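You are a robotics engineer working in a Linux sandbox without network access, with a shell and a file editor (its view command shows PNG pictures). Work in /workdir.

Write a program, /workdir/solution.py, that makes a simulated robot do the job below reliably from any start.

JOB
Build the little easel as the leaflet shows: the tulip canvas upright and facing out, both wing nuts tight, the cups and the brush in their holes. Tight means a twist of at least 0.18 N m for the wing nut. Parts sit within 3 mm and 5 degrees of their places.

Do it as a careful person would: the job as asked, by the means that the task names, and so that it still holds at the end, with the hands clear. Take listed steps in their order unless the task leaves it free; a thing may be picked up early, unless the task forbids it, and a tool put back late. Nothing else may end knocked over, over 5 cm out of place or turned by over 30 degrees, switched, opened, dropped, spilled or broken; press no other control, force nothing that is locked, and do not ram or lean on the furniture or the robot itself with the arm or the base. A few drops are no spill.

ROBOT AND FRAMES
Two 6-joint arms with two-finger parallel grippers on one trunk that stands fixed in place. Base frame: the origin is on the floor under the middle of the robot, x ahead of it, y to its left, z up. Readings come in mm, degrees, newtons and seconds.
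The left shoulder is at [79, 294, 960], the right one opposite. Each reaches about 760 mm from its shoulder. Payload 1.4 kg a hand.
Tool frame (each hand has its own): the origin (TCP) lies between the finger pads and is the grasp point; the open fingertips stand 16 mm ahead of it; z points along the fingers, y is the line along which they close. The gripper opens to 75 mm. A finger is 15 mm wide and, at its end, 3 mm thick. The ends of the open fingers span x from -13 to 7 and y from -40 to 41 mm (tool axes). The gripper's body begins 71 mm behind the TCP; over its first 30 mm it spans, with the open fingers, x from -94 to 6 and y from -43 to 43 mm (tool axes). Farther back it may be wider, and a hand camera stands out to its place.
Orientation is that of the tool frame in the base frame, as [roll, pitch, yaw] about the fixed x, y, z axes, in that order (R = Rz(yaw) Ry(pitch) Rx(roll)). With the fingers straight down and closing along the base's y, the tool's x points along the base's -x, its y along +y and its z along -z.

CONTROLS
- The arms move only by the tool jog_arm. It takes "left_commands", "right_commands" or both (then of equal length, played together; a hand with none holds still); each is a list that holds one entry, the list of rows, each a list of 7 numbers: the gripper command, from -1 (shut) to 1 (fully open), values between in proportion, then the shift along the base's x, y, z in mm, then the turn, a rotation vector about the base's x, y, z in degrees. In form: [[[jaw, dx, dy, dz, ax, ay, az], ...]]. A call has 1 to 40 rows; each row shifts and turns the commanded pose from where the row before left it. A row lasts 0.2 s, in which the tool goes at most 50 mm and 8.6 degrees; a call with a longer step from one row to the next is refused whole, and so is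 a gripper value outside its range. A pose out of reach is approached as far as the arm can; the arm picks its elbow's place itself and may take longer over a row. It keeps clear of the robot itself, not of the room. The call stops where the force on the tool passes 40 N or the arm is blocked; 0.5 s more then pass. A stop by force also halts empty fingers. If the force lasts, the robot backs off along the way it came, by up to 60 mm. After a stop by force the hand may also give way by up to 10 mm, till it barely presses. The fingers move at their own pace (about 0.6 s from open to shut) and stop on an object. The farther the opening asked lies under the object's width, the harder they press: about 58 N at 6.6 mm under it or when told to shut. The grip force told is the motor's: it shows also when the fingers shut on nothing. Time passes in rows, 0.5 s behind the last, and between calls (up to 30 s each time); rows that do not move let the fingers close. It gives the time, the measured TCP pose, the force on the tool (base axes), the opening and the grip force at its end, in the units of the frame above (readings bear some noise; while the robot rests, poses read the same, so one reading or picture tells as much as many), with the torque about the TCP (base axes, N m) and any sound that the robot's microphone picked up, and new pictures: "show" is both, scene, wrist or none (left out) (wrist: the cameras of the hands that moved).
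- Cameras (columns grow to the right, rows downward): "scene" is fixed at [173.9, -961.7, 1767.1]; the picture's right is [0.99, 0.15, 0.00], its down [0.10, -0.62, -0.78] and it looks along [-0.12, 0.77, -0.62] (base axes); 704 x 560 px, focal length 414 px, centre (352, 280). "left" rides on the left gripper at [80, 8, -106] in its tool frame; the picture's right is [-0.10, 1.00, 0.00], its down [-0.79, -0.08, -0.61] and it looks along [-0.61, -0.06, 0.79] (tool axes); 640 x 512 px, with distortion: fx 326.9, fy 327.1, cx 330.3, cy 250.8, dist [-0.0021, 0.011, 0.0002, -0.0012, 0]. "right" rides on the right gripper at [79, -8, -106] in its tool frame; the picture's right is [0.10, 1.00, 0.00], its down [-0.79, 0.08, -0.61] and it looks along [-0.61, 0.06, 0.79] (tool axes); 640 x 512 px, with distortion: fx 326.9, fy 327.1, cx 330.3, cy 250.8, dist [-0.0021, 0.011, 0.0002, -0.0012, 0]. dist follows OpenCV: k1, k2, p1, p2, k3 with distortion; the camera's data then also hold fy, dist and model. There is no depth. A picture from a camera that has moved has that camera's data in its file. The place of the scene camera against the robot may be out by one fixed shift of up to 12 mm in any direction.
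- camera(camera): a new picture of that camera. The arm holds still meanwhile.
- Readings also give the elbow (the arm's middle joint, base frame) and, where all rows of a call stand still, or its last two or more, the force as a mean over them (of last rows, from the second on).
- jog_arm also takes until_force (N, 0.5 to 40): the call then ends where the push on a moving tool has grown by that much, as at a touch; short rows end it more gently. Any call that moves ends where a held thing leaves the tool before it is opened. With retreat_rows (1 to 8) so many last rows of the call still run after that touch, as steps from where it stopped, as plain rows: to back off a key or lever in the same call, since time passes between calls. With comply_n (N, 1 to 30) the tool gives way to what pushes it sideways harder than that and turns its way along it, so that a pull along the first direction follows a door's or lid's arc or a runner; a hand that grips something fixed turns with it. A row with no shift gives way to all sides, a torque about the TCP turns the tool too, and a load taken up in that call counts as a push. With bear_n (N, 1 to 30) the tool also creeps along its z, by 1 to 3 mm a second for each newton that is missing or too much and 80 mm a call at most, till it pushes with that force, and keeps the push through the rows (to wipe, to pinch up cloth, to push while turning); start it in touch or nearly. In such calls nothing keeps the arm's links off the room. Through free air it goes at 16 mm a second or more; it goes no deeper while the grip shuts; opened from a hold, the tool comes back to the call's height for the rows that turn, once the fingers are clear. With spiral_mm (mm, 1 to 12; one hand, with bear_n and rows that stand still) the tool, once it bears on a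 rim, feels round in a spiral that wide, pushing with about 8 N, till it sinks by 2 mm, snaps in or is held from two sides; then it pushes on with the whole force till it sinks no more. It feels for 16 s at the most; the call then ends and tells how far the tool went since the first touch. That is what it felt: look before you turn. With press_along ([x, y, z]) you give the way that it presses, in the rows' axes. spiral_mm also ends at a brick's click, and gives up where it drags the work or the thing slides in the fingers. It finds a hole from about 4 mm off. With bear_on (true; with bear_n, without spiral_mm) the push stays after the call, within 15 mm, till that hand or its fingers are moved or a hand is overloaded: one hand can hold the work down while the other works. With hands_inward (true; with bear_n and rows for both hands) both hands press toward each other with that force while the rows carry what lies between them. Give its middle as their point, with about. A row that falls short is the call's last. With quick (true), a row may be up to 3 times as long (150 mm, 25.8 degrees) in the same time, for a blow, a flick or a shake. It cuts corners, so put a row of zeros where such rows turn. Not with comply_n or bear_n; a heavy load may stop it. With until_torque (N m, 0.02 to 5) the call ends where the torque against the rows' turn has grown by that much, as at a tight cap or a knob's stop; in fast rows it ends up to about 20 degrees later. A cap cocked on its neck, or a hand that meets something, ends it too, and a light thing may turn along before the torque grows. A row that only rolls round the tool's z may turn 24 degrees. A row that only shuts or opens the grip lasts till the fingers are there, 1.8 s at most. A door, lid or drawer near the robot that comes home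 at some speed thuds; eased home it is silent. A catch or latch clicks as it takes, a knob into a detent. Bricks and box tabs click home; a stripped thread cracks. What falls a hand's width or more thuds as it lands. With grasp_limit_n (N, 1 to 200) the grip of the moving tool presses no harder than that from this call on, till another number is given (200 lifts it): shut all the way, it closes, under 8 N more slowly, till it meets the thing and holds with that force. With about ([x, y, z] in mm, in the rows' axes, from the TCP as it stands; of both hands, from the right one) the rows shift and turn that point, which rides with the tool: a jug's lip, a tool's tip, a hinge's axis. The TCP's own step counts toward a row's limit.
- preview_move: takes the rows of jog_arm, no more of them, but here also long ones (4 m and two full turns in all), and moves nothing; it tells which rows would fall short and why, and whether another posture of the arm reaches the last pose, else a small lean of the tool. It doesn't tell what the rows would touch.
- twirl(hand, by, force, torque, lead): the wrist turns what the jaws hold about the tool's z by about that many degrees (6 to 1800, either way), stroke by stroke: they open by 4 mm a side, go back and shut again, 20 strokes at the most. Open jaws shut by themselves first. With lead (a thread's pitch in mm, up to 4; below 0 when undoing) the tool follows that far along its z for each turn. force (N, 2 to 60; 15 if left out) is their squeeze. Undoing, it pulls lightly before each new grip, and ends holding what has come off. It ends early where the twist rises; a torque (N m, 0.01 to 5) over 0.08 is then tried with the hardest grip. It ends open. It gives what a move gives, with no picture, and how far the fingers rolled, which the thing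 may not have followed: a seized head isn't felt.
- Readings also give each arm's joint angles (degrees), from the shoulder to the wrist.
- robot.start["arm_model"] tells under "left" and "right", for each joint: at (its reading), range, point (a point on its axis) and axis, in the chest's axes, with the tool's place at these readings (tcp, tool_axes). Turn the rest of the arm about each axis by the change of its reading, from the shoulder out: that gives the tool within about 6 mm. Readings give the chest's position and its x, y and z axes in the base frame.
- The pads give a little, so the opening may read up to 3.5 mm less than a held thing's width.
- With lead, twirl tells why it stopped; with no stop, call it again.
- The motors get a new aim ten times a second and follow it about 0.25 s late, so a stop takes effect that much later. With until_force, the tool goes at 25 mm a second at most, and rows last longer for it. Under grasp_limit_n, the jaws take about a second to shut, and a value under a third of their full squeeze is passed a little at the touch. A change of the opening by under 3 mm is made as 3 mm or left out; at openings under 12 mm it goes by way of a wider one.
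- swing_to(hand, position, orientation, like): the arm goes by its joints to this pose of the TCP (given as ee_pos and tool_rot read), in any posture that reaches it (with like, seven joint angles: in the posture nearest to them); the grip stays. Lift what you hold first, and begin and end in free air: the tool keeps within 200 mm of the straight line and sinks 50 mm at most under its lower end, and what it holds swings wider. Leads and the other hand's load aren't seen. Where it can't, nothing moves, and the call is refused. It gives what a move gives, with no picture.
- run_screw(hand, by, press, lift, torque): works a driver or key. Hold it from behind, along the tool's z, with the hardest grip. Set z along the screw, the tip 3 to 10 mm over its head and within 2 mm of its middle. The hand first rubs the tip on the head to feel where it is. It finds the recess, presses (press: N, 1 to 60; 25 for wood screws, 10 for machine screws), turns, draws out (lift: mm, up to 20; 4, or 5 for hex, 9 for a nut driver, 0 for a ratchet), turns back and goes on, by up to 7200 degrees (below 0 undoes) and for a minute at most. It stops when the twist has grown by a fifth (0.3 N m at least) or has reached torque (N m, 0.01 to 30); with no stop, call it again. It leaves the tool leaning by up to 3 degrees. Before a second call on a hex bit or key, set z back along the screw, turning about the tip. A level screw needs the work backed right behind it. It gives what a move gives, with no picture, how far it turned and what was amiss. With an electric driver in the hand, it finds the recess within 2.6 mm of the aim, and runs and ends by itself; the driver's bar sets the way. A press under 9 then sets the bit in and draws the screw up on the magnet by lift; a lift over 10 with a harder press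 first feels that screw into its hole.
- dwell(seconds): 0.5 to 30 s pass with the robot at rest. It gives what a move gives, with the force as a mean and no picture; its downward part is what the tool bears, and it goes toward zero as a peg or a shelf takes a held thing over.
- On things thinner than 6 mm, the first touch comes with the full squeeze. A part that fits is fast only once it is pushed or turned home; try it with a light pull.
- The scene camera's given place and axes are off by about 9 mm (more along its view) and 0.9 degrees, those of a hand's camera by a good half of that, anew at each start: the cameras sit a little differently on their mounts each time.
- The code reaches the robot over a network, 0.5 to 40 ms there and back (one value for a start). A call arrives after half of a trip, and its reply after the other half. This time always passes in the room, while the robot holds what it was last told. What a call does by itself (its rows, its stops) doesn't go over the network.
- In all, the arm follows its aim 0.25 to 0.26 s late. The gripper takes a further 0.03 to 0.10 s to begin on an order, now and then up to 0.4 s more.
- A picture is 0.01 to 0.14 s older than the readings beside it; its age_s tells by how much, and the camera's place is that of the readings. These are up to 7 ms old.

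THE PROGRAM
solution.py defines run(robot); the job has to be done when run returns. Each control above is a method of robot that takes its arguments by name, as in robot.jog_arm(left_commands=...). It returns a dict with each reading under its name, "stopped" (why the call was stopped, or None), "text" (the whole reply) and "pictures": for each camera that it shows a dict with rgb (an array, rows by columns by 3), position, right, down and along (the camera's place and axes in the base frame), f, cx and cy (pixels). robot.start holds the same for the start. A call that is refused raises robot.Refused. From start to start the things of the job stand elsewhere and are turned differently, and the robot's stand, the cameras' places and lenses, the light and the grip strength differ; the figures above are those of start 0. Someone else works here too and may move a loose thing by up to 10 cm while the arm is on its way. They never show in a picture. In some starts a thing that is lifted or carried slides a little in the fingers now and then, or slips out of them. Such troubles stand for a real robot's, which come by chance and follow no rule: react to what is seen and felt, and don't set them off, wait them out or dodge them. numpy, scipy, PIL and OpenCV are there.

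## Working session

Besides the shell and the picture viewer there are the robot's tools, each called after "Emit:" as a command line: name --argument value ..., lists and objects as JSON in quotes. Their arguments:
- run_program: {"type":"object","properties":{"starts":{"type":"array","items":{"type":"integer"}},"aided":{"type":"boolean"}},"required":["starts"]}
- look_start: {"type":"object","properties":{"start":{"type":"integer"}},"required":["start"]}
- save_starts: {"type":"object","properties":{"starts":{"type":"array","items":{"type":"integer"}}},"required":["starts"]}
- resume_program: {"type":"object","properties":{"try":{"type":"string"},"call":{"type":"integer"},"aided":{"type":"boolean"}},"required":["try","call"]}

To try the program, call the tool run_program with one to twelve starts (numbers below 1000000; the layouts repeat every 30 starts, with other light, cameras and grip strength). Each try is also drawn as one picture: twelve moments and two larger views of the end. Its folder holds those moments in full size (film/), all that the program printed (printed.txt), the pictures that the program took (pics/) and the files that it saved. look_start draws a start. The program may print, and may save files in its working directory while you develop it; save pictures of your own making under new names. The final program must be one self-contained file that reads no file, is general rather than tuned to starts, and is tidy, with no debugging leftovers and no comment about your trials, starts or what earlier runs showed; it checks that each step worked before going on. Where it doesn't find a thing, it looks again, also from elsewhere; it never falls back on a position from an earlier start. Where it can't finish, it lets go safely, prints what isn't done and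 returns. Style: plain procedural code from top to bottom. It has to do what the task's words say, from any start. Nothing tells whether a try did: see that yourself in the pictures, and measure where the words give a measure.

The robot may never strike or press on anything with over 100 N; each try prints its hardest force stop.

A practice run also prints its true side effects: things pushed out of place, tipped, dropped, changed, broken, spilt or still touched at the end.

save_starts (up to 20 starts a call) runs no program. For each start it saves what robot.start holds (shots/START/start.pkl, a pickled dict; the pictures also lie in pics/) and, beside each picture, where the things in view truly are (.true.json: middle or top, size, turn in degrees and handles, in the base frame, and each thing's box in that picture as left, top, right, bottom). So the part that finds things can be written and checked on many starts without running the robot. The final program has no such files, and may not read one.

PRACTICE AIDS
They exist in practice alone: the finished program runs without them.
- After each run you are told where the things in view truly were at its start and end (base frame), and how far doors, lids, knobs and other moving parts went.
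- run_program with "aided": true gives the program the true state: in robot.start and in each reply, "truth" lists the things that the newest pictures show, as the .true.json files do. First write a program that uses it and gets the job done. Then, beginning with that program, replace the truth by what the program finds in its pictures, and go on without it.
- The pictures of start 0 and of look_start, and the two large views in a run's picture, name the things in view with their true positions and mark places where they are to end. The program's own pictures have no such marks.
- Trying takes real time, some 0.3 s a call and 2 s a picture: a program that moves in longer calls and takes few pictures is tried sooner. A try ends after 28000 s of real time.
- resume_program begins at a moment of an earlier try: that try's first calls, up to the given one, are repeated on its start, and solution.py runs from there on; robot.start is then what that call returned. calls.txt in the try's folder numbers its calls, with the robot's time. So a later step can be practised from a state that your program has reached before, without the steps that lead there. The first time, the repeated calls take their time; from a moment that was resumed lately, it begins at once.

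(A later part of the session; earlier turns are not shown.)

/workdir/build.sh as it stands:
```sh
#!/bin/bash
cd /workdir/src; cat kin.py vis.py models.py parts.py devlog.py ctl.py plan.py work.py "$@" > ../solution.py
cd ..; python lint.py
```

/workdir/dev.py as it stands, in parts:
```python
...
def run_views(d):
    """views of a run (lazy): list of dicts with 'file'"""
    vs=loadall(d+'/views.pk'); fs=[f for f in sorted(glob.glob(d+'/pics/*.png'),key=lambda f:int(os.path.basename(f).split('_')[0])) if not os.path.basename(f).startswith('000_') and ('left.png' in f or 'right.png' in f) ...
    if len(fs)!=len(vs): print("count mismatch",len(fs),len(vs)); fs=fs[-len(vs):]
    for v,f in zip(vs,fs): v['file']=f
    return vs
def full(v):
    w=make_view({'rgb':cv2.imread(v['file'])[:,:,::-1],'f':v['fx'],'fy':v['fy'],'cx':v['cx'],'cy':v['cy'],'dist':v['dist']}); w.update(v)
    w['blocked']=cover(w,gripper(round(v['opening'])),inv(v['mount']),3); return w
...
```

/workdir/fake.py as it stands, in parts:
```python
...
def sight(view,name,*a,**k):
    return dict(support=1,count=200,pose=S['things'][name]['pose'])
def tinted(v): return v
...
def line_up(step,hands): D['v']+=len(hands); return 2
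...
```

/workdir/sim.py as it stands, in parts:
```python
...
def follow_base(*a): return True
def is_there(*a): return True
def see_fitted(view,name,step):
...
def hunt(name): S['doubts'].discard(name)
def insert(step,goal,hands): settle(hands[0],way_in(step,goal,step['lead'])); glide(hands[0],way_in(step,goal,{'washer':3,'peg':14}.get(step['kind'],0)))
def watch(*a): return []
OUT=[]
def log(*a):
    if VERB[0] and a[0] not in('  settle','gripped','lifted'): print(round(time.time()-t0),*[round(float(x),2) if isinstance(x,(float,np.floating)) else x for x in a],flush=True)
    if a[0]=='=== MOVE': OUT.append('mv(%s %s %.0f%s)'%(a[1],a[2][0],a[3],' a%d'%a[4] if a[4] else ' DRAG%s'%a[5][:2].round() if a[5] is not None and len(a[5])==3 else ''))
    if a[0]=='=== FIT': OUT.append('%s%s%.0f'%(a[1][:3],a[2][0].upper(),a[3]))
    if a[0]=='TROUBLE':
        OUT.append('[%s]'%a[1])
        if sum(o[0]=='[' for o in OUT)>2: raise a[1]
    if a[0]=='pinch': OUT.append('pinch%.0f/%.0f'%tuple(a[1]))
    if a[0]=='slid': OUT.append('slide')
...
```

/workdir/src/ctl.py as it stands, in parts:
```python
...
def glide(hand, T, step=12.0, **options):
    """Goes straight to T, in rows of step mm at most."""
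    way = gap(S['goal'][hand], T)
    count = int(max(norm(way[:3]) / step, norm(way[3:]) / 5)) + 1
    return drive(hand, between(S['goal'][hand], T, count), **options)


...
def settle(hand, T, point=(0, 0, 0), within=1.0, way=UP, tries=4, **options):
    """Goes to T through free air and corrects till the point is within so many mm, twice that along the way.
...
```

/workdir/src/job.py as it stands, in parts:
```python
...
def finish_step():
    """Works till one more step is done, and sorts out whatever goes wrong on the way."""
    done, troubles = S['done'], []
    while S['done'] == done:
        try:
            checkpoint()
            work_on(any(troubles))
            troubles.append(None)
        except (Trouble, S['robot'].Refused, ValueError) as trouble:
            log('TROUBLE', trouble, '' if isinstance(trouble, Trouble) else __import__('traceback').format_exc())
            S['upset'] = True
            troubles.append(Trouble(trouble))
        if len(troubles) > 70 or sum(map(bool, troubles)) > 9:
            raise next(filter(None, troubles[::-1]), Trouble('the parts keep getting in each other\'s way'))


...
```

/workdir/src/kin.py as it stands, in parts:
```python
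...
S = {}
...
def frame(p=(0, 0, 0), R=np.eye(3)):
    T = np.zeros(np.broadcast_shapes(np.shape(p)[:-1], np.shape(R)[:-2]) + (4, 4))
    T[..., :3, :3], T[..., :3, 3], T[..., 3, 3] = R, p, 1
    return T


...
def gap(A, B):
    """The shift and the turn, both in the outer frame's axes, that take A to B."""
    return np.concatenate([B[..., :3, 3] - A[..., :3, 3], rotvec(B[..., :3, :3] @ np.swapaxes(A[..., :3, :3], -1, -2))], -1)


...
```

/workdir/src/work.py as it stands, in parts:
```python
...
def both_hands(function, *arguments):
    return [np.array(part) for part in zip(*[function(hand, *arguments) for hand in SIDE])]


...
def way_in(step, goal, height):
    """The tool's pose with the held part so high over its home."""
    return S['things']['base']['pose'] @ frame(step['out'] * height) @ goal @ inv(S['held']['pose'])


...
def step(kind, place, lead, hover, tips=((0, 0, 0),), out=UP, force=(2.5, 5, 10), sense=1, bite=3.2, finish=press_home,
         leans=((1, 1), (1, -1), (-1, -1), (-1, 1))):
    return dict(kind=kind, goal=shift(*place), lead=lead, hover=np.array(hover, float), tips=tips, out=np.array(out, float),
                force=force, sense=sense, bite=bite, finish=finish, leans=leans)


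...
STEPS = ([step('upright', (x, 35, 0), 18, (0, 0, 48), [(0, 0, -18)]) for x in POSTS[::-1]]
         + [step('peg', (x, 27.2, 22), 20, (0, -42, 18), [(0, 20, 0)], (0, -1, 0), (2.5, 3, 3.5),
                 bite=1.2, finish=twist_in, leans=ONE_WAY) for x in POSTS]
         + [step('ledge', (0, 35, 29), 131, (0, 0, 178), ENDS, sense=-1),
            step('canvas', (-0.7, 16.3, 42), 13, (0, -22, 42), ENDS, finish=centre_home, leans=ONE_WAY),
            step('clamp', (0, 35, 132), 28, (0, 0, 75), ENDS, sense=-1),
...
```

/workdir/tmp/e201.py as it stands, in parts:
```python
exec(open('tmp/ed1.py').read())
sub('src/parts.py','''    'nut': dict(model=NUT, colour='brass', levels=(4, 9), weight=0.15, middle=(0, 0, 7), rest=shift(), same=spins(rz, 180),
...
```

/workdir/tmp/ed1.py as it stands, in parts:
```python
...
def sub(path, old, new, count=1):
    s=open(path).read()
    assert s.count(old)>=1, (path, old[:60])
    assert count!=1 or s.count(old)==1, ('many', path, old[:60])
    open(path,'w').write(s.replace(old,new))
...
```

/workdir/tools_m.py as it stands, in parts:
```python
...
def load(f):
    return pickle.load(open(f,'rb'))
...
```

```bash
cd /workdir && export OMP_NUM_THREADS=1 && cat simall.sh; timeout 570 ./simall.sh 10,5,17,28,11,12 2>&1 | cut -c1-520
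```

```text
#!/bin/bash
export OMP_NUM_THREADS=1; cd /workdir
echo ${1:-$(seq 0 29)} | tr ', ' '\n\n' | xargs -P2 -I{} sh -c 'timeout 700 python sim.py {} > tmp/sim_{}.txt 2>&1'
for k in $(echo ${1:-$(seq 0 29)} | tr ',' ' '); do tail -2 tmp/sim_$k.txt | sed 's/array//; s/\[the [a-z0-9 ]* is out of reach\]/!/g'; done
10 (([384.,  80.]), -90) mv(peg 1 r 11) slide uprL2 uprL4 mv(clamp l 13) pegR7 pinch4/inf mv(peg 2 l 12) pegL7 pinchinf/4 mv(ledge r 9) ledR4 canL2 claL2 mv(crossbar r 7) croR2 wasR6 wasR8 nutL4 wrench1/inf nutL6 wrench1/1 cupR3 cupR3 bruR1 121s
5 (([391., 109.]), -110) slide mv(nut 2 l 7) uprL2 mv(upright 2 l 9) uprL3 mv(peg 1 l 10) pegL5 pinch4/inf mv(peg 2 l 15) pegL6 pinchinf/4 mv(ledge r 8) ledR4 canL2 claL3 mv(crossbar r 7) croR2 wasL5 wasR7 nutL2 wrench1/inf nutL3 wrench1/1 cupR3 cupL3 bruR1 114s
17 (([ 400., -110.]), -70) mv(clamp l 7) mv(upright 1 l 6) mv(nut 2 r 6) slide uprL1 mv(upright 2 l 8) uprL1 mv(peg 1 r 13) pegR8 pinch3/inf mv(peg 2 l 14 a8) pegR5 pinchinf/4 mv(ledge r 9) ledL4 canL3 claL2 croR4 wasR4 wasR7 nutR2 wrench1/1 nutR4 wrenchinf/1 cupR3 cupR4 bruR1 101s
28 (([400., 201.]), -70) mv(upright 1 l 6) slide mv(peg 1 r 8 DRAG[25. 55.]) mv(peg 1 r 17 a35) uprL2 mv(upright 2 l 9) uprL2 mv(clamp l 14) pegR8 pinch4/inf mv(peg 2 r 11) pegR5 pinchinf/4 mv(ledge l 9) ledL4 canL2 claL2 mv(crossbar r 12 a16) croL2 wasL9 mv(washer 2 r 20) wasL6 nutL2 wrench1/inf nutL3 wrench1/inf cupL2 cupL3 bruR1 189s
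11 (([390.,  70.]), -90) uprL2 mv(upright 2 l 9) uprL2 mv(clamp l 17) mv(peg 1 l 11) pegL6 pinch4/inf mv(ledge r 20) mv(peg 2 l 11) pegL6 pinchinf/5 ledR4 canL2 claL2 croR6 wasR5 wasR8 nutL3 wrench1/inf mv(nut 2 r 9) nutR2 wrench1/1 cupR3 cupR3 bruR1 100s
12 (([399.,   9.]), -90) mv(cup 2 l 6) slide mv(peg 2 r 17 a-25) uprL2 uprL2 pegR5 pinch4/inf mv(crossbar r 19) mv(peg 1 r 13) pegR6 pinchinf/3 ledR4 canL2 claL2 croR2 wasR4 wasR7 nutL4 wrench1/2 nutR4 wrench2/1 cupL3 cupR3 bruR1 62s
```

```bash
cd /workdir && ./build.sh find.py job.py && cp solution.py tmp/solution_048.py && python -c "import ast;ast.parse(open('solution.py').read())" && wc -l solution.py && df -h . | tail -1 && du -sh runs
```

```text
2832 solution.py
/dev/vda        252G  7.2G   74G   9% /
5.6G	runs
```

Emit:
run_program --starts '[220,192,194,199,208,215,217,213,218,200]' --aided true

```text
start 220: the program crashed; ended at 569 s after 233 calls; force stops 0; side effects: hframe post0 is still touched; picture: runs/048_start220/film.png
truly, at the start (base frame, mm): easel base middle [471.0, 70.0, 753.0], turned -86.0 degrees; canvas ledge middle [441.0, -352.0, 753.0], turned 15.0 degrees; tulip canvas middle [475.0, 310.0, 790.0], turned -90.0 degrees; canvas clamp middle [380.0, 350.0, 746.0], turned 89.0 degrees; easel crossbar middle [269.0, -129.0, 746.0], turned -24.0 degrees; red paintbrush middle [465.0, -130.0, 809.0], turned -90.0 degrees; easel upright middle [305.0, 338.0, 748.0], turned 90.0 degrees; ledge peg middle [339.0, 66.0, 747.0], turned -1.0 degrees; washer middle [474.0, -187.0, 757.0], turned -87.0 degrees; dipper cup middle [322.0, -221.0, 761.0], turned -3.0 degrees; easel upright middle [230.0, 369.0, 748.0], turned 85.0 degrees; ledge peg middle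 [272.0, 63.0, 747.0], turned 132.0 degrees; washer middle [465.0, -230.0, 757.0], turned -90.0 degrees; dipper cup middle [537.0, -236.0, 761.0], turned 31.0 degrees; leaflet middle [699.0, 94.0, 873.0], turned -86.0 degrees
truly, at the end (base frame, mm): easel base middle [390.0, 149.0, 753.0], turned -70.0 degrees; canvas ledge middle [441.0, -352.0, 753.0], turned 15.0 degrees; tulip canvas middle [475.0, 310.0, 790.0], turned -90.0 degrees; canvas clamp middle [391.0, 507.0, 746.0], turned 89.0 degrees; easel crossbar middle [269.0, -129.0, 746.0], turned -24.0 degrees; red paintbrush middle [465.0, -130.0, 809.0], turned -90.0 degrees; easel upright middle [440.0, 109.0, 861.0], turned 110.0 degrees; ledge peg middle [497.0, -490.0, 747.0], turned -82.0 degrees; dipper cup middle [322.0, -221.0, 761.0], turned -3.0 degrees; easel upright middle [230.0, 369.0, 748.0], turned 85.0 degrees; ledge peg middle [272.0, 64.0, 747.0], turned 132.0 degrees; dipper cup middle [537.0, -236.0, 761.0], turned 31.0 degrees; wing nut middle [329.0, -90.0, 748.0], turned 99.0 degrees; leaflet middle [699.0, 94.0, 873.0], turned -86.0 degrees
Traceback (most recent call last):
  File "solution.py", line 2823, in run
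    finish_step()
    ~~~~~~~~~~~^^
  File "solution.py", line 2808, in finish_step
    work_on(any(troubles))
    ~~~~~~~^^^^^^^^^^^^^^^
  File "solution.py", line 2799, in work_on
    build(STEPS[S['done']])
    ~~~~~^^^^^^^^^^^^^^^^^^
  File "solution.py", line 2696, in build
    insert(step, move['goal'], hands)
    ~~~~~~^^^^^^^^^^^^^^^^^^^^^^^^^^^
  File "solution.py", line 1904, in insert
    if height_of(step, goal) < lead - step['bite'] and step['finish'](step, goal, hands):
                                                       ~~~~~~~~~~~~~~^^^^^^^^^^^^^^^^^^^
  File "solution.py", line 1806, in press_home
    for height in [before - 12] * (before > 16) + [-1]:
                  ~~~~~~~~~~~~~~^~~~~~~~~~~~~~~
TypeError: can't multiply sequence by non-int of type 'numpy.bool'

start 192: the program crashed; ended at 258 s after 121 calls; force stops 0; side effects: hframe post1 is still touched; picture: runs/048_start192/film.png
truly, at the start (base frame, mm): easel base middle [442.0, 33.0, 753.0], turned -95.0 degrees; canvas ledge middle [453.0, -378.0, 753.0], turned -170.0 degrees; tulip canvas middle [525.0, 260.0, 790.0], turned -90.0 degrees; canvas clamp middle [425.0, 306.0, 746.0], turned -88.0 degrees; easel crossbar middle [387.0, -197.0, 746.0], turned -70.0 degrees; red paintbrush middle [515.0, -180.0, 809.0], turned -90.0 degrees; easel upright middle [355.0, 288.0, 748.0], turned 90.0 degrees; ledge peg middle [604.0, 104.0, 747.0], turned -9.0 degrees; washer middle [515.0, -235.0, 757.0], turned -90.0 degrees; dipper cup middle [224.0, -307.0, 761.0], turned 78.0 degrees; easel upright middle [259.0, 248.0, 748.0], turned 87.0 degrees; ledge peg middle [593.0, -50.0, 747.0], turned 120.0 degrees; dipper cup middle [309.0, -138.0, 761.0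], turned -17.0 degrees; wing nut middle [276.0, -245.0, 748.0], turned 26.0 degrees; wing nut middle [218.0, 48.0, 748.0], turned 23.0 degrees
truly, at the end (base frame, mm): easel base middle [398.0, 15.0, 753.0], turned -95.0 degrees; canvas ledge middle [453.0, -378.0, 753.0], turned -170.0 degrees; tulip canvas middle [525.0, 260.0, 790.0], turned -90.0 degrees; canvas clamp middle [425.0, 306.0, 746.0], turned -88.0 degrees; easel crossbar middle [387.0, -197.0, 746.0], turned -70.0 degrees; red paintbrush middle [515.0, -180.0, 809.0], turned -90.0 degrees; easel upright middle [355.0, 288.0, 748.0], turned 90.0 degrees; ledge peg middle [516.0, -479.0, 747.0], turned -82.0 degrees; dipper cup middle [224.0, -307.0, 761.0], turned 78.0 degrees; easel upright middle [428.0, -44.0, 857.0], turned 85.0 degrees; ledge peg middle [593.0, -50.0, 747.0], turned 120.0 degrees; washer middle [515.0, -280.0, 757.0], turned -90.0 degrees; dipper cup middle [309.0, -138.0, 761.0], turned -17.0 degrees; wing nut middle [276.0, -245.0, 748.0], turned 26.0 degrees; leaflet middle [751.0, -41.0, 873.0], turned -89.0 degrees
Traceback (most recent call last):
  File "solution.py", line 2823, in run
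    finish_step()
    ~~~~~~~~~~~^^
  File "solution.py", line 2808, in finish_step
    work_on(any(troubles))
    ~~~~~~~^^^^^^^^^^^^^^^
  File "solution.py", line 2799, in work_on
    build(STEPS[S['done']])
    ~~~~~^^^^^^^^^^^^^^^^^^
  File "solution.py", line 2696, in build
    insert(step, move['goal'], hands)
    ~~~~~~^^^^^^^^^^^^^^^^^^^^^^^^^^^
  File "solution.py", line 1904, in insert
    if height_of(step, goal) < lead - step['bite'] and step['finish'](step, goal, hands):
                                                       ~~~~~~~~~~~~~~^^^^^^^^^^^^^^^^^^^
  File "solution.py", line 1806, in press_home
    for height in [before - 12] * (before > 16) + [-1]:
                  ~~~~~~~~~~~~~~^~~~~~~~~~~~~~~
TypeError: can't multiply sequence by non-int of type 'numpy.bool'

start 194: the program crashed; ended at 331 s after 142 calls; force stops 0; side effects: hframe post1 is still touched; picture: runs/048_start194/film.png
truly, at the start (base frame, mm): easel base middle [451.0, -48.0, 753.0], turned -90.0 degrees; canvas ledge middle [453.0, -332.0, 753.0], turned -90.0 degrees; tulip canvas middle [525.0, 210.0, 790.0], turned -90.0 degrees; canvas clamp middle [445.0, 211.0, 746.0], turned -93.0 degrees; easel crossbar middle [315.0, -281.0, 746.0], turned -85.0 degrees; red paintbrush middle [515.0, -230.0, 809.0], turned -90.0 degrees; easel upright middle [365.0, 224.0, 748.0], turned 94.0 degrees; ledge peg middle [605.0, 94.0, 747.0], turned -128.0 degrees; washer middle [505.0, -286.0, 757.0], turned -97.0 degrees; dipper cup middle [324.0, -128.0, 761.0], turned 56.0 degrees; easel upright middle [269.0, 270.0, 748.0], turned 89.0 degrees; ledge peg middle [224.0, -39.0, 747.0], turned -155.0 degrees; washer middle [515.0, -330.0, 757.0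], turned -90.0 degrees; dipper cup middle [431.0, -471.0, 761.0], turned 26.0 degrees; wing nut middle [241.0, 104.0, 748.0], turned 29.0 degrees; wing nut middle [297.0, -16.0, 748.0], turned -62.0 degrees
truly, at the end (base frame, mm): easel base middle [403.0, -43.0, 753.0], turned -90.0 degrees; canvas ledge middle [453.0, -332.0, 753.0], turned -90.0 degrees; tulip canvas middle [525.0, 210.0, 790.0], turned -90.0 degrees; canvas clamp middle [445.0, 211.0, 746.0], turned -93.0 degrees; easel crossbar middle [315.0, -281.0, 746.0], turned -85.0 degrees; red paintbrush middle [515.0, -230.0, 809.0], turned -90.0 degrees; easel upright middle [365.0, 224.0, 748.0], turned 94.0 degrees; ledge peg middle [471.0, 505.0, 747.0], turned -61.0 degrees; washer middle [505.0, -286.0, 757.0], turned -97.0 degrees; dipper cup middle [510.0, 445.0, 761.0], turned 118.0 degrees; easel upright middle [437.0, -99.0, 857.0], turned 90.0 degrees; washer middle [515.0, -330.0, 757.0], turned -90.0 degrees; wing nut middle [297.0, -16.0, 748.0], turned -62.0 degrees; leaflet middle [749.0, 20.0, 873.0], turned -90.0 degrees
Traceback (most recent call last):
  File "solution.py", line 2823, in run
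    finish_step()
    ~~~~~~~~~~~^^
  File "solution.py", line 2808, in finish_step
    work_on(any(troubles))
    ~~~~~~~^^^^^^^^^^^^^^^
  File "solution.py", line 2799, in work_on
    build(STEPS[S['done']])
    ~~~~~^^^^^^^^^^^^^^^^^^
  File "solution.py", line 2696, in build
    insert(step, move['goal'], hands)
    ~~~~~~^^^^^^^^^^^^^^^^^^^^^^^^^^^
  File "solution.py", line 1904, in insert
    if height_of(step, goal) < lead - step['bite'] and step['finish'](step, goal, hands):
                                                       ~~~~~~~~~~~~~~^^^^^^^^^^^^^^^^^^^
  File "solution.py", line 1806, in press_home
    for height in [before - 12] * (before > 16) + [-1]:
                  ~~~~~~~~~~~~~~^~~~~~~~~~~~~~~
TypeError: can't multiply sequence by non-int of type 'numpy.bool'

start 199: the program crashed; ended at 414 s after 171 calls; force stops 0; side effects: hframe post0 is still touched; picture: runs/048_start199/film.png
truly, at the start (base frame, mm): easel base middle [476.0, 111.0, 753.0], turned -90.0 degrees; canvas ledge middle [555.0, -254.0, 753.0], turned 9.0 degrees; tulip canvas middle [525.0, 360.0, 790.0], turned -90.0 degrees; canvas clamp middle [436.0, 405.0, 746.0], turned -96.0 degrees; easel crossbar middle [386.0, -240.0, 746.0], turned -114.0 degrees; red paintbrush middle [515.0, -80.0, 809.0], turned -90.0 degrees; easel upright middle [346.0, 380.0, 748.0], turned 93.0 degrees; ledge peg middle [418.0, -48.0, 747.0], turned 75.0 degrees; washer middle [506.0, -134.0, 757.0], turned -97.0 degrees; dipper cup middle [410.0, -122.0, 761.0], turned -85.0 degrees; easel upright middle [236.0, 332.0, 748.0], turned 86.0 degrees; ledge peg middle [301.0, 183.0, 747.0], turned -98.0 degrees; washer middle [515.0, -180.0, 757.0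], turned -90.0 degrees; dipper cup middle [279.0, -246.0, 761.0], turned 80.0 degrees; wing nut middle [214.0, 128.0, 748.0], turned -74.0 degrees; wing nut middle [343.0, 43.0, 748.0], turned -84.0 degrees
truly, at the end (base frame, mm): easel base middle [394.0, 44.0, 753.0], turned -90.0 degrees; canvas ledge middle [555.0, -254.0, 753.0], turned 9.0 degrees; tulip canvas middle [525.0, 360.0, 790.0], turned -90.0 degrees; canvas clamp middle [436.0, 405.0, 746.0], turned -96.0 degrees; easel crossbar middle [386.0, -240.0, 746.0], turned -114.0 degrees; red paintbrush middle [515.0, -80.0, 809.0], turned -90.0 degrees; easel upright middle [428.0, -12.0, 858.0], turned 90.0 degrees; ledge peg middle [275.0, -175.0, 747.0], turned -162.0 degrees; washer middle [506.0, -134.0, 757.0], turned -97.0 degrees; dipper cup middle [410.0, -122.0, 761.0], turned -85.0 degrees; easel upright middle [236.0, 332.0, 748.0], turned 86.0 degrees; ledge peg middle [365.0, 559.0, 747.0], turned -120.0 degrees; washer middle [515.0, -180.0, 757.0], turned -90.0 degrees; dipper cup middle [279.0, -246.0, 761.0], turned 80.0 degrees; wing nut middle [452.0, 550.0, 748.0], turned 11.0 degrees; leaflet middle [691.0, 36.0, 873.0], turned -88.0 degrees
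Traceback (most recent call last):
  File "solution.py", line 2823, in run
    finish_step()
    ~~~~~~~~~~~^^
  File "solution.py", line 2808, in finish_step
    work_on(any(troubles))
    ~~~~~~~^^^^^^^^^^^^^^^
  File "solution.py", line 2799, in work_on
    build(STEPS[S['done']])
    ~~~~~^^^^^^^^^^^^^^^^^^
  File "solution.py", line 2696, in build
    insert(step, move['goal'], hands)
    ~~~~~~^^^^^^^^^^^^^^^^^^^^^^^^^^^
  File "solution.py", line 1904, in insert
    if height_of(step, goal) < lead - step['bite'] and step['finish'](step, goal, hands):
                                                       ~~~~~~~~~~~~~~^^^^^^^^^^^^^^^^^^^
  File "solution.py", line 1806, in press_home
    for height in [before - 12] * (before > 16) + [-1]:
                  ~~~~~~~~~~~~~~^~~~~~~~~~~~~~~
TypeError: can't multiply sequence by non-int of type 'numpy.bool'

start 208: the program crashed; ended at 716 s after 238 calls; force stops 0; side effects: hframe post0 is still touched; picture: runs/048_start208/film.png
truly, at the start (base frame, mm): easel base middle [408.0, 125.0, 753.0], turned -92.0 degrees; canvas ledge middle [374.0, -158.0, 753.0], turned -90.0 degrees; tulip canvas middle [475.0, 360.0, 790.0], turned -90.0 degrees; canvas clamp middle [383.0, 451.0, 746.0], turned -93.0 degrees; easel crossbar middle [223.0, -58.0, 746.0], turned -81.0 degrees; red paintbrush middle [465.0, -80.0, 809.0], turned -90.0 degrees; easel upright middle [300.0, 385.0, 748.0], turned 86.0 degrees; ledge peg middle [219.0, 211.0, 747.0], turned -126.0 degrees; washer middle [465.0, -135.0, 757.0], turned -90.0 degrees; dipper cup middle [304.0, -215.0, 761.0], turned -165.0 degrees; easel upright middle [187.0, 381.0, 748.0], turned 89.0 degrees; ledge peg middle [191.0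, 57.0, 747.0], turned 6.0 degrees; dipper cup middle [214.0, -180.0, 761.0], turned -79.0 degrees; wing nut middle [532.0, 199.0, 748.0], turned -43.0 degrees; wing nut middle [284.0, 166.0, 748.0], turned -64.0 degrees; leaflet middle [672.0, 211.0, 873.0], turned -89.0 degrees
truly, at the end (base frame, mm): easel base middle [401.0, 177.0, 753.0], turned -70.0 degrees; canvas ledge middle [374.0, -158.0, 753.0], turned -90.0 degrees; tulip canvas middle [475.0, 360.0, 790.0], turned -90.0 degrees; canvas clamp middle [383.0, 451.0, 746.0], turned -93.0 degrees; easel crossbar middle [476.0, 549.0, 746.0], turned 140.0 degrees; red paintbrush middle [465.0, -80.0, 809.0], turned -90.0 degrees; easel upright middle [452.0, 137.0, 860.0], turned 110.0 degrees; dipper cup middle [304.0, -215.0, 761.0], turned -165.0 degrees; easel upright middle [187.0, 381.0, 748.0], turned 89.0 degrees; ledge peg middle [489.0, -375.0, 747.0], turned -38.0 degrees; washer middle [465.0, -180.0, 757.0], turned -90.0 degrees; dipper cup middle [214.0, -180.0, 761.0], turned -79.0 degrees; wing nut middle [284.0, 166.0, 748.0], turned -64.0 degrees; leaflet middle [672.0, 211.0, 873.0], turned -89.0 degrees
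Traceback (most recent call last):
  File "solution.py", line 2823, in run
    finish_step()
    ~~~~~~~~~~~^^
  File "solution.py", line 2808, in finish_step
    work_on(any(troubles))
    ~~~~~~~^^^^^^^^^^^^^^^
  File "solution.py", line 2799, in work_on
    build(STEPS[S['done']])
    ~~~~~^^^^^^^^^^^^^^^^^^
  File "solution.py", line 2696, in build
    insert(step, move['goal'], hands)
    ~~~~~~^^^^^^^^^^^^^^^^^^^^^^^^^^^
  File "solution.py", line 1904, in insert
    if height_of(step, goal) < lead - step['bite'] and step['finish'](step, goal, hands):
                                                       ~~~~~~~~~~~~~~^^^^^^^^^^^^^^^^^^^
  File "solution.py", line 1806, in press_home
    for height in [before - 12] * (before > 16) + [-1]:
                  ~~~~~~~~~~~~~~^~~~~~~~~~~~~~~
TypeError: can't multiply sequence by non-int of type 'numpy.bool'

start 215: the program crashed; ended at 276 s after 101 calls; force stops 0; side effects: hframe post0 is still touched; picture: runs/048_start215/film.png
truly, at the start (base frame, mm): easel base middle [423.0, 169.0, 753.0], turned -91.0 degrees; canvas ledge middle [390.0, -211.0, 753.0], turned 95.0 degrees; tulip canvas middle [475.0, 410.0, 790.0], turned -90.0 degrees; canvas clamp middle [384.0, 415.0, 746.0], turned -88.0 degrees; easel crossbar middle [249.0, -235.0, 746.0], turned -14.0 degrees; red paintbrush middle [465.0, -30.0, 809.0], turned -90.0 degrees; easel upright middle [294.0, 431.0, 748.0], turned 92.0 degrees; ledge peg middle [277.0, 245.0, 747.0], turned -64.0 degrees; washer middle [458.0, -87.0, 757.0], turned -87.0 degrees; dipper cup middle [201.0, 190.0, 761.0], turned -31.0 degrees; easel upright middle [177.0, 420.0, 748.0], turned 91.0 degrees; ledge peg middle [231.0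, 44.0, 747.0], turned 92.0 degrees; washer middle [465.0, -130.0, 757.0], turned -90.0 degrees; dipper cup middle [539.0, -142.0, 761.0], turned -98.0 degrees; wing nut middle [536.0, -18.0, 748.0], turned 127.0 degrees; wing nut middle [278.0, -153.0, 748.0], turned 22.0 degrees
truly, at the end (base frame, mm): easel base middle [395.0, 114.0, 753.0], turned -110.0 degrees; canvas ledge middle [390.0, -211.0, 753.0], turned 95.0 degrees; tulip canvas middle [475.0, 410.0, 790.0], turned -90.0 degrees; canvas clamp middle [384.0, 415.0, 746.0], turned -88.0 degrees; easel crossbar middle [249.0, -235.0, 746.0], turned -14.0 degrees; red paintbrush middle [465.0, -30.0, 809.0], turned -90.0 degrees; easel upright middle [409.0, 50.0, 858.0], turned 70.0 degrees; ledge peg middle [277.0, 245.0, 747.0], turned -64.0 degrees; washer middle [458.0, -87.0, 757.0], turned -87.0 degrees; dipper cup middle [201.0, 190.0, 761.0], turned -31.0 degrees; easel upright middle [177.0, 420.0, 748.0], turned 91.0 degrees; ledge peg middle [231.0, 44.0, 747.0], turned 92.0 degrees; washer middle [465.0, -130.0, 757.0], turned -90.0 degrees; dipper cup middle [539.0, -142.0, 761.0], turned -98.0 degrees; wing nut middle [536.0, -18.0, 748.0], turned 127.0 degrees; wing nut middle [278.0, -153.0, 748.0], turned 22.0 degrees
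Traceback (most recent call last):
  File "solution.py", line 2823, in run
    finish_step()
    ~~~~~~~~~~~^^
  File "solution.py", line 2808, in finish_step
    work_on(any(troubles))
    ~~~~~~~^^^^^^^^^^^^^^^
  File "solution.py", line 2799, in work_on
    build(STEPS[S['done']])
    ~~~~~^^^^^^^^^^^^^^^^^^
  File "solution.py", line 2696, in build
    insert(step, move['goal'], hands)
    ~~~~~~^^^^^^^^^^^^^^^^^^^^^^^^^^^
  File "solution.py", line 1904, in insert
    if height_of(step, goal) < lead - step['bite'] and step['finish'](step, goal, hands):
                                                       ~~~~~~~~~~~~~~^^^^^^^^^^^^^^^^^^^
  File "solution.py", line 1806, in press_home
    for height in [before - 12] * (before > 16) + [-1]:
                  ~~~~~~~~~~~~~~^~~~~~~~~~~~~~~
TypeError: can't multiply sequence by non-int of type 'numpy.bool'

start 217: the program crashed; ended at 222 s after 96 calls; force stops 0; side effects: hframe post0 is still touched; picture: runs/048_start217/film.png
truly, at the start (base frame, mm): easel base middle [464.0, 17.0, 753.0], turned -93.0 degrees; canvas ledge middle [448.0, -232.0, 753.0], turned -88.0 degrees; tulip canvas middle [525.0, 260.0, 790.0], turned -90.0 degrees; canvas clamp middle [447.0, 290.0, 746.0], turned -101.0 degrees; easel crossbar middle [378.0, -230.0, 746.0], turned -97.0 degrees; red paintbrush middle [515.0, -180.0, 809.0], turned -90.0 degrees; easel upright middle [363.0, 266.0, 748.0], turned 90.0 degrees; ledge peg middle [224.0, 92.0, 747.0], turned -125.0 degrees; washer middle [515.0, -235.0, 757.0], turned -90.0 degrees; dipper cup middle [327.0, -392.0, 761.0], turned -169.0 degrees; easel upright middle [243.0, 271.0, 748.0], turned 82.0 degrees; ledge peg middle [262.0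, -147.0, 747.0], turned -157.0 degrees; washer middle [515.0, -280.0, 757.0], turned -90.0 degrees; dipper cup middle [391.0, -393.0, 761.0], turned 119.0 degrees; wing nut middle [322.0, -28.0, 748.0], turned 109.0 degrees; wing nut middle [310.0, -216.0, 748.0], turned -80.0 degrees
truly, at the end (base frame, mm): easel base middle [436.0, 29.0, 753.0], turned -90.0 degrees; canvas ledge middle [448.0, -232.0, 753.0], turned -88.0 degrees; tulip canvas middle [525.0, 260.0, 790.0], turned -90.0 degrees; canvas clamp middle [447.0, 290.0, 746.0], turned -101.0 degrees; easel crossbar middle [378.0, -230.0, 746.0], turned -97.0 degrees; red paintbrush middle [515.0, -180.0, 809.0], turned -90.0 degrees; easel upright middle [470.0, -27.0, 856.0], turned 90.0 degrees; ledge peg middle [224.0, 92.0, 747.0], turned -125.0 degrees; dipper cup middle [327.0, -392.0, 761.0], turned -169.0 degrees; easel upright middle [243.0, 271.0, 748.0], turned 82.0 degrees; ledge peg middle [262.0, -147.0, 747.0], turned -157.0 degrees; washer middle [515.0, -280.0, 757.0], turned -90.0 degrees; dipper cup middle [391.0, -393.0, 761.0], turned 119.0 degrees; wing nut middle [322.0, -28.0, 748.0], turned 109.0 degrees; wing nut middle [310.0, -216.0, 748.0], turned -80.0 degrees; leaflet middle [716.0, 31.0, 873.0], turned -96.0 degrees
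Traceback (most recent call last):
  File "solution.py", line 2823, in run
    finish_step()
    ~~~~~~~~~~~^^
  File "solution.py", line 2808, in finish_step
    work_on(any(troubles))
    ~~~~~~~^^^^^^^^^^^^^^^
  File "solution.py", line 2799, in work_on
    build(STEPS[S['done']])
    ~~~~~^^^^^^^^^^^^^^^^^^
  File "solution.py", line 2696, in build
    insert(step, move['goal'], hands)
    ~~~~~~^^^^^^^^^^^^^^^^^^^^^^^^^^^
  File "solution.py", line 1904, in insert
    if height_of(step, goal) < lead - step['bite'] and step['finish'](step, goal, hands):
                                                       ~~~~~~~~~~~~~~^^^^^^^^^^^^^^^^^^^
  File "solution.py", line 1806, in press_home
    for height in [before - 12] * (before > 16) + [-1]:
                  ~~~~~~~~~~~~~~^~~~~~~~~~~~~~~
TypeError: can't multiply sequence by non-int of type 'numpy.bool'

start 213: the program crashed; ended at 315 s after 141 calls; force stops 0; side effects: hframe post0 is still touched; picture: runs/048_start213/film.png
truly, at the start (base frame, mm): easel base middle [443.0, -30.0, 753.0], turned -92.0 degrees; canvas ledge middle [437.0, -279.0, 753.0], turned 79.0 degrees; tulip canvas middle [525.0, 210.0, 790.0], turned -90.0 degrees; canvas clamp middle [593.0, 126.0, 746.0], turned 76.0 degrees; easel crossbar middle [580.0, -169.0, 746.0], turned -71.0 degrees; red paintbrush middle [515.0, -230.0, 809.0], turned -90.0 degrees; easel upright middle [347.0, 257.0, 748.0], turned 94.0 degrees; ledge peg middle [445.0, 149.0, 747.0], turned -40.0 degrees; washer middle [515.0, -285.0, 757.0], turned -90.0 degrees; dipper cup middle [279.0, -216.0, 761.0], turned 87.0 degrees; easel upright middle [249.0, 245.0, 748.0], turned 89.0 degrees; ledge peg middle [596.0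, -57.0, 747.0], turned -142.0 degrees; washer middle [515.0, -330.0, 757.0], turned -90.0 degrees; dipper cup middle [350.0, -314.0, 761.0], turned 113.0 degrees; wing nut middle [275.0, -273.0, 748.0], turned 11.0 degrees; wing nut middle [323.0, 77.0, 748.0], turned -180.0 degrees
truly, at the end (base frame, mm): easel base middle [398.0, -89.0, 753.0], turned -90.0 degrees; canvas ledge middle [443.0, -473.0, 753.0], turned -158.0 degrees; tulip canvas middle [525.0, 210.0, 790.0], turned -90.0 degrees; canvas clamp middle [267.0, -424.0, 746.0], turned -81.0 degrees; easel crossbar middle [580.0, -169.0, 746.0], turned -71.0 degrees; red paintbrush middle [515.0, -230.0, 809.0], turned -90.0 degrees; easel upright middle [431.0, -145.0, 856.0], turned 90.0 degrees; ledge peg middle [445.0, 149.0, 747.0], turned -40.0 degrees; washer middle [515.0, -285.0, 757.0], turned -90.0 degrees; dipper cup middle [279.0, -216.0, 761.0], turned 87.0 degrees; easel upright middle [249.0, 245.0, 748.0], turned 89.0 degrees; ledge peg middle [596.0, -57.0, 747.0], turned -142.0 degrees; washer middle [515.0, -330.0, 757.0], turned -90.0 degrees; dipper cup middle [350.0, -314.0, 761.0], turned 113.0 degrees; wing nut middle [275.0, -273.0, 748.0], turned 11.0 degrees; wing nut middle [323.0, 77.0, 748.0], turned -180.0 degrees
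Traceback (most recent call last):
  File "solution.py", line 2823, in run
    finish_step()
    ~~~~~~~~~~~^^
  File "solution.py", line 2808, in finish_step
    work_on(any(troubles))
    ~~~~~~~^^^^^^^^^^^^^^^
  File "solution.py", line 2799, in work_on
    build(STEPS[S['done']])
    ~~~~~^^^^^^^^^^^^^^^^^^
  File "solution.py", line 2696, in build
    insert(step, move['goal'], hands)
    ~~~~~~^^^^^^^^^^^^^^^^^^^^^^^^^^^
  File "solution.py", line 1904, in insert
    if height_of(step, goal) < lead - step['bite'] and step['finish'](step, goal, hands):
                                                       ~~~~~~~~~~~~~~^^^^^^^^^^^^^^^^^^^
  File "solution.py", line 1806, in press_home
    for height in [before - 12] * (before > 16) + [-1]:
                  ~~~~~~~~~~~~~~^~~~~~~~~~~~~~~
TypeError: can't multiply sequence by non-int of type 'numpy.bool'

start 218: the program crashed; ended at 387 s after 176 calls; force stops 0; side effects: hframe post0 is still touched; picture: runs/048_start218/film.png
truly, at the start (base frame, mm): easel base middle [519.0, -6.0, 753.0], turned 11.0 degrees; canvas ledge middle [440.0, -260.0, 753.0], turned -17.0 degrees; tulip canvas middle [575.0, 260.0, 790.0], turned -90.0 degrees; canvas clamp middle [497.0, 245.0, 746.0], turned -84.0 degrees; easel crossbar middle [708.0, -353.0, 746.0], turned 79.0 degrees; red paintbrush middle [565.0, -180.0, 809.0], turned -90.0 degrees; easel upright middle [415.0, 229.0, 748.0], turned 86.0 degrees; ledge peg middle [343.0, -25.0, 747.0], turned 84.0 degrees; washer middle [565.0, -235.0, 757.0], turned -90.0 degrees; dipper cup middle [309.0, -113.0, 761.0], turned 134.0 degrees; easel upright middle [307.0, 161.0, 748.0], turned 72.0 degrees; ledge peg middle [300.0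, -222.0, 747.0], turned -98.0 degrees; washer middle [565.0, -280.0, 757.0], turned -90.0 degrees; dipper cup middle [454.0, -420.0, 761.0], turned -73.0 degrees; wing nut middle [364.0, -142.0, 748.0], turned 9.0 degrees; wing nut middle [422.0, -141.0, 748.0], turned -122.0 degrees
truly, at the end (base frame, mm): easel base middle [406.0, 42.0, 753.0], turned -104.0 degrees; canvas ledge middle [440.0, -260.0, 753.0], turned -17.0 degrees; tulip canvas middle [575.0, 260.0, 790.0], turned -90.0 degrees; canvas clamp middle [500.0, 251.0, 746.0], turned -81.0 degrees; easel crossbar middle [708.0, -353.0, 746.0], turned 79.0 degrees; red paintbrush middle [565.0, -180.0, 809.0], turned -90.0 degrees; easel upright middle [425.0, -21.0, 857.0], turned 75.0 degrees; ledge peg middle [434.0, 445.0, 747.0], turned -144.0 degrees; dipper cup middle [309.0, -113.0, 761.0], turned 134.0 degrees; easel upright middle [307.0, 161.0, 748.0], turned 72.0 degrees; ledge peg middle [300.0, -222.0, 747.0], turned -98.0 degrees; washer middle [565.0, -280.0, 757.0], turned -90.0 degrees; dipper cup middle [454.0, -420.0, 761.0], turned -73.0 degrees; wing nut middle [364.0, -142.0, 748.0], turned 9.0 degrees; wing nut middle [422.0, -141.0, 748.0], turned -122.0 degrees; leaflet middle [808.0, -18.0, 873.0], turned -90.0 degrees
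Traceback (most recent call last):
  File "solution.py", line 2823, in run
    finish_step()
    ~~~~~~~~~~~^^
  File "solution.py", line 2808, in finish_step
    work_on(any(troubles))
    ~~~~~~~^^^^^^^^^^^^^^^
  File "solution.py", line 2799, in work_on
    build(STEPS[S['done']])
    ~~~~~^^^^^^^^^^^^^^^^^^
  File "solution.py", line 2696, in build
    insert(step, move['goal'], hands)
    ~~~~~~^^^^^^^^^^^^^^^^^^^^^^^^^^^
  File "solution.py", line 1904, in insert
    if height_of(step, goal) < lead - step['bite'] and step['finish'](step, goal, hands):
                                                       ~~~~~~~~~~~~~~^^^^^^^^^^^^^^^^^^^
  File "solution.py", line 1806, in press_home
    for height in [before - 12] * (before > 16) + [-1]:
                  ~~~~~~~~~~~~~~^~~~~~~~~~~~~~~
TypeError: can't multiply sequence by non-int of type 'numpy.bool'

start 200: the program crashed; ended at 506 s after 223 calls; force stops 0; side effects: hframe post1 is still touched; picture: runs/048_start200/film.png
truly, at the start (base frame, mm): easel base middle [514.0, -88.0, 753.0], turned -94.0 degrees; canvas ledge middle [675.0, -395.0, 753.0], turned 77.0 degrees; tulip canvas middle [575.0, 160.0, 790.0], turned -90.0 degrees; canvas clamp middle [496.0, 145.0, 746.0], turned -83.0 degrees; easel crossbar middle [402.0, -301.0, 746.0], turned -55.0 degrees; red paintbrush middle [565.0, -280.0, 809.0], turned -90.0 degrees; easel upright middle [408.0, 234.0, 748.0], turned 95.0 degrees; ledge peg middle [651.0, 133.0, 747.0], turned 157.0 degrees; washer middle [560.0, -333.0, 757.0], turned -90.0 degrees; dipper cup middle [318.0, -119.0, 761.0], turned 117.0 degrees; easel upright middle [311.0, 216.0, 748.0], turned 98.0 degrees; ledge peg middle [382.0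, -132.0, 747.0], turned -52.0 degrees; washer middle [565.0, -380.0, 757.0], turned -90.0 degrees; dipper cup middle [506.0, -478.0, 761.0], turned 34.0 degrees; wing nut middle [640.0, -92.0, 748.0], turned -83.0 degrees; wing nut middle [413.0, -450.0, 748.0], turned -165.0 degrees
truly, at the end (base frame, mm): easel base middle [417.0, -61.0, 753.0], turned -95.0 degrees; canvas ledge middle [307.0, -379.0, 753.0], turned -84.0 degrees; tulip canvas middle [355.0, 437.0, 785.0], turned -45.0 degrees; canvas clamp middle [496.0, 145.0, 746.0], turned -83.0 degrees; easel crossbar middle [402.0, -301.0, 746.0], turned -55.0 degrees; red paintbrush middle [565.0, -280.0, 809.0], turned -90.0 degrees; easel upright middle [408.0, 234.0, 748.0], turned 95.0 degrees; ledge peg middle [498.0, 306.0, 747.0], turned -173.0 degrees; washer middle [560.0, -333.0, 757.0], turned -90.0 degrees; dipper cup middle [510.0, 441.0, 761.0], turned -168.0 degrees; easel upright middle [446.0, -120.0, 857.0], turned 85.0 degrees; ledge peg middle [396.0, -551.0, 747.0], turned -81.0 degrees; washer middle [565.0, -380.0, 757.0], turned -90.0 degrees; dipper cup middle [506.0, -478.0, 761.0], turned 34.0 degrees; wing nut middle [475.0, -396.0, 748.0], turned -156.0 degrees; wing nut middle [413.0, -450.0, 748.0], turned -165.0 degrees
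Traceback (most recent call last):
  File "solution.py", line 2823, in run
    finish_step()
    ~~~~~~~~~~~^^
  File "solution.py", line 2808, in finish_step
    work_on(any(troubles))
    ~~~~~~~^^^^^^^^^^^^^^^
  File "solution.py", line 2799, in work_on
    build(STEPS[S['done']])
    ~~~~~^^^^^^^^^^^^^^^^^^
  File "solution.py", line 2696, in build
    insert(step, move['goal'], hands)
    ~~~~~~^^^^^^^^^^^^^^^^^^^^^^^^^^^
  File "solution.py", line 1904, in insert
    if height_of(step, goal) < lead - step['bite'] and step['finish'](step, goal, hands):
                                                       ~~~~~~~~~~~~~~^^^^^^^^^^^^^^^^^^^
  File "solution.py", line 1806, in press_home
    for height in [before - 12] * (before > 16) + [-1]:
                  ~~~~~~~~~~~~~~^~~~~~~~~~~~~~~
TypeError: can't multiply sequence by non-int of type 'numpy.bool'
```

```bash
cd /workdir && export OMP_NUM_THREADS=1 && cat fake.py | cut -c1-200 && cat > tmp/e202.py <<'E'
exec(open('tmp/ed1.py').read())
sub(W,"for height in [before - 12] * (before > 16) + [-1]:","for height in (before - 12, -1) if before > 16 else (-1,):")
sub('sim.py',"def insert(step,goal,hands): settle(hands[0],way_in(step,goal,step['lead'])); glide(hands[0],way_in(step,goal,{'washer':3,'peg':14}.get(step['kind'],0)))\n","def line_up(step,hands): return True\n")
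E
python tmp/e202.py && ./build.sh find.py job.py && timeout 400 ./simall.sh 2,7 | cut -c1-500
```

```text
# offline kinematic stand-in, for planner tests
import sys,os,glob,time,pickle,json
os.chdir('/workdir')
FILES=['kin','vis','models','parts','devlog','ctl','plan','find','work','job']
for f in FILES:
    if os.path.exists(f'src/{f}.py'): exec(compile(open(f'src/{f}.py').read(),f'src/{f}.py','exec'))
from tools_m import *
VERB=[0]
def log(*a):
    if VERB[0]: print(*[round(float(x),2) if isinstance(x,(float,np.floating)) else x for x in a])
def log_call(*a): D['n']+=1
def log_fit(*a): pass
def log_truth(*a): pass
def checkpoint(**k): pass
class Fake:
    class Refused(Exception): pass
    def __init__(s,now): s.now=dict(now,stopped=None,text=''); s.start=s.now; s.width=0
    def jog_arm(s,**kw):
        s.now=dict(s.now)
        for h in SIDE:
            if h+'_commands' not in kw: continue
            T=S['aim'][h].copy()
            for r in kw[h+'_commands'][0]:
                assert norm(np.array(r[1:4]))<=50 and norm(np.array(r[4:]))<=8.6,r
                T=frame(T[:3,3]+r[1:4],rot(r[4:])@T[:3,:3]); s.now['time']+=.2
            s.now[h+'_ee_pos']=T[:3,3].tolist(); s.now[h+'_tool_rot']=Rotation.from_matrix(T[:3,:3]).as_euler('xyz',degrees=True).tolist()
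            s.now[h+'_opening']=max((r[0]+1)*37.5,s.width if r[0]==-1 else 0); s.now['time']+=.5
        return s.now
def look(hand):
    D['v']+=1; q=angles(hand); return dict(S['blank'][hand],hand=hand,q=q,opening=opening(hand),pose=camera_pose(hand,q),n=0)
def sight(view,name,*a,**k):
    return dict(support=1,count=200,pose=S['things'][name]['pose'])
def tinted(v): return v
grasp0=grasp
def grasp(move): S['robot'].width=move['grip']['width']-.7; return grasp0(move)
beyond0=beyond
def beyond(hand,q,*a):
    held=S['held']; S['held']=None; r=beyond0(hand,q,*a); S['held']=held; return r
def sight_held(view,*a,**k): return dict(support=1,count=200,pose=S['held']['pose'])
def line_up(step,hands): D['v']+=len(hands); return 2
def resume(path):
    e=restore(None,path); S['robot']=Fake(S['now']); S['now']=S['robot'].now; return e

TRUE={'easel base':('base',(0,0,-13)),'easel upright':('upright',(0,0,82.5)),'ledge peg':('peg',(0,-1,0)),'canvas ledge':('ledge',(0,-10.25,13)),'tulip canvas':('canvas',(0,0,45)),
'canvas clamp':('clamp',(0,-14.6,6)),'easel crossbar':('crossbar',(0,0,6)),'washer':('washer',(0,0,1)),'wing nut':('nut',(0,0,8)),'dipper cup':('cup',(0,0,21)),'red paintbrush':('brush',(0,0,65))}
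def things_from_truth(tr):
    out={}
    for t in tr:
        if t['name'] not in TRUE: continue
        kind,c=TRUE[t['name']]; P=shift(*t['centre'])@rz(t['yaw'])@(ry(90) if kind=='upright' else np.eye(4))@inv(frame(c))
        name=kind if kind not in('upright','peg','washer','nut','cup') else kind+(' 2' if kind+' 1' in out else ' 1')
        out[name]=dict(kind=kind,model=KINDS[kind]['model'],pose=P)
    b,c=out['brush']['pose'][:3,3],out['canvas']['pose'][:3,3]
    out['rack']=dict(kind='rack',model=RACK,pose=shift(b[0],b[1],TABLE)); out['stand']=dict(kind='stand',model=STAND,pose=shift(c[0],c[1],TABLE)@rz(-90))
    out['leaflet']=dict(kind='leaflet',model=shape(10,block(-5,100,-230,230,0,80),block(40,200,-230,230,80,170),block(90,200,-230,230,170,270)),pose=shift(b[0]+105,b[1]+230,TABLE))
    S['table']=(b[0]-348,b[1]-400,b[1]+800)
    return out
SURVEY = [(400, 370, 1020, 5, 25), (300, 330, 1000, 0, 0), (300, 200, 990, -90, 0), (330, 110, 1000, -80, 22), (400, 110, 1020, -15, 25), (310, 100, 990, -20, 0)]
                                                                                              ~~~~~~~~^^^^^^^^^^^^^^^^^
KeyError: 'left_force'
                                                                                              ~~~~~~~~^^^^^^^^^^^^^^^^^
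KeyError: 'left_force'
```

```bash
cd /workdir && export OMP_NUM_THREADS=1 && cat > tmp/e203.py <<'E'
exec(open('tmp/ed1.py').read())
sub('fake.py',"s.now=dict(now,stopped=None,text='')","s.now=dict(now,stopped=None,text='',left_force=0,right_force=0)")
sub(J,"except (Trouble, S['robot'].Refused, ValueError) as trouble:","except Exception as trouble:")
sub('sim.py',"OUT.append('[%s]'%a[1])","OUT.append('[%s%s]'%(a[1],a[2]))")
E
python tmp/e203.py && ./build.sh find.py job.py && timeout 400 ./simall.sh 2,7 | cut -c1-700; cat > tmp/t185.py <<'E'
import sys
sys.path.insert(0,'/workdir')
from dev import *
for f in ('work','job'): exec(compile(open(f'src/{f}.py').read(),f'src/{f}.py','exec'))
import pickle,time
def log_fit(*a): pass
for d in sorted(glob.glob('runs/047_*')+glob.glob('runs/046_*')):
    ks=sorted(int(f.split('_')[-1][:-3]) for f in glob.glob(d+'/state_*.pk'))
    s,now,_=pickle.load(open(f"{d}/state_{ks[-1]}.pk",'rb')); S.update(s); S['now']=now
    if S['unchecked']!='brush': continue
    try: vs=run_views(d)
    except Exception: continue
    if 'file' not in vs[-1]: continue
    v=tinted(full(vs[-1])); r=sight(v,'brush',4)
    print(d,v['hand'],r['count'],round(r['support'],2),np.degrees(np.arccos((v['pose']@r['C'])[2,2])).round(1),[t['tilt'] for t in v['truth'] if 'brush' in t['name']])
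E
python tmp/t185.py 2>&1 | tail -20
```

```text
2 (([399.,  39.]), -95) mv(crossbar l 6) mv(peg 1 r 9) slide uprL2 uprL2 pegR5 pinchinf/inf [there is no room to press the peg 1 home] pinchinf/inf [there is no room to press the peg 1 home] pinchinf/inf [there is no room to press the peg 1 home] FAILED there is no room to press the peg 1 home 45s
7 (([429.,  30.]), -90) slide uprL2 uprL2 mv(clamp l 13) pegL6 pinchinf/inf [there is no room to press the peg 1 home] pinchinf/inf [there is no room to press the peg 1 home] pinchinf/inf [there is no room to press the peg 1 home] FAILED there is no room to press the peg 1 home 44s
runs/046_start158 right 42 0.98 0.0 [0]
runs/046_start161 right 56 0.93 0.2 [0]
runs/046_start167 right 57 0.93 0.1 [0]
runs/046_start170 right 58 0.95 0.1 [0]
runs/046_start173 right 45 0.96 0.1 [0]
runs/046_start176 right 62 0.89 0.1 [0]
runs/046_start179 right 54 0.94 0.1 [0]
runs/047_start181 right 54 0.98 0.1 [0]
runs/047_start182 right 56 0.96 0.1 [0]
runs/047_start183 right 54 0.93 0.0 [5]
runs/047_start185 right 46 0.89 0.0 [0]
runs/047_start186 right 57 0.95 0.2 [0]
runs/047_start195 right 56 0.98 0.2 [0]
runs/047_start196 right 56 0.88 0.1 [0]
runs/047_start197 right 56 0.96 0.0 [0]
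```

```bash
cd /workdir && export OMP_NUM_THREADS=1 && cat > tmp/t186.py <<'E'
exec(open('/workdir/sim.py').read().split("if __name__")[0])
S.update(pickle.load(open('tmp/fail2.pk','rb'))); st=STEPS[S['done']]; th=S['things']['peg 1']
print(gap(st['goal'],th['seat']))
for p in (-4,0,3,6,9,12,15,18):
    th['pose']=S['things']['base']['pose']@frame(st['out']*p)@st['goal']; print(p,both_hands(pinch_costs,st,S['things'])[0])
E
python tmp/t186.py; grep -h "twisted" runs/04[5-7]*/log.txt | awk '{print int($4)}' | sort -n | uniq -c | tr '\n' ' '
```

```text
[0.   5.89 0.   0.   0.   0.  ]
-4 [inf inf]
0 [3.35  inf]
3 [3.35  inf]
6 [3.35  inf]
9 [3.35  inf]
12 [3.35  inf]
15 [3.35  inf]
18 [inf inf]
      1 0       1 1      13 4      21 5      17 6      28 7       8 8       1 9       1 10 
```

```bash
cd /workdir && export OMP_NUM_THREADS=1 && sed -i 's/r=beyond0(hand,q,\*a)/r=beyond0(hand,q)/' fake.py && cat >> sim.py <<'E'
E
sed -i "s/^def is_there(\*a): return True/def is_there(name,step): return step['kind']!='brush' or stands_straight(name)/" sim.py && sed -i "s/return dict(support=1,count=200,pose=S\['things'\]\[name\]\['pose'\])/return dict(support=1,count=200,pose=S['things'][name]['pose'],C=inv(view['pose'])@S['things'][name]['pose'])/" fake.py && timeout 400 ./simall.sh 2,7 | cut -c1-900
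```

```text
2 (([400.,  40.]), -95) mv(crossbar l 6) mv(peg 1 r 9) slide uprL2 uprL2 pegR5 pinch3/inf mv(ledge r 14) pegL5 pinchinf/4 ledR4 canL2 claL6 croL2 wasR5 wasR7 nutR4 wrench1/4 nutR3 wrench2/1 cupR3 cupR3 [the cup 2 did not go in] cupR4 bruR1 [the brush did not go in] bruR1 91s
7 (([430.,  30.]), -90) slide uprL2 uprL2 mv(clamp l 13) pegL6 pinch4/inf mv(crossbar r 25) mv(ledge r 20) mv(peg 2 l 10) pegL5 pinchinf/4 ledR4 canL2 claL2 croR3 wasR5 wasR8 nutL2 wrench1/6 nutL3 wrench3/1 cupR2 cupR2 bruR1 [the brush did not go in] bruR1 96s
```

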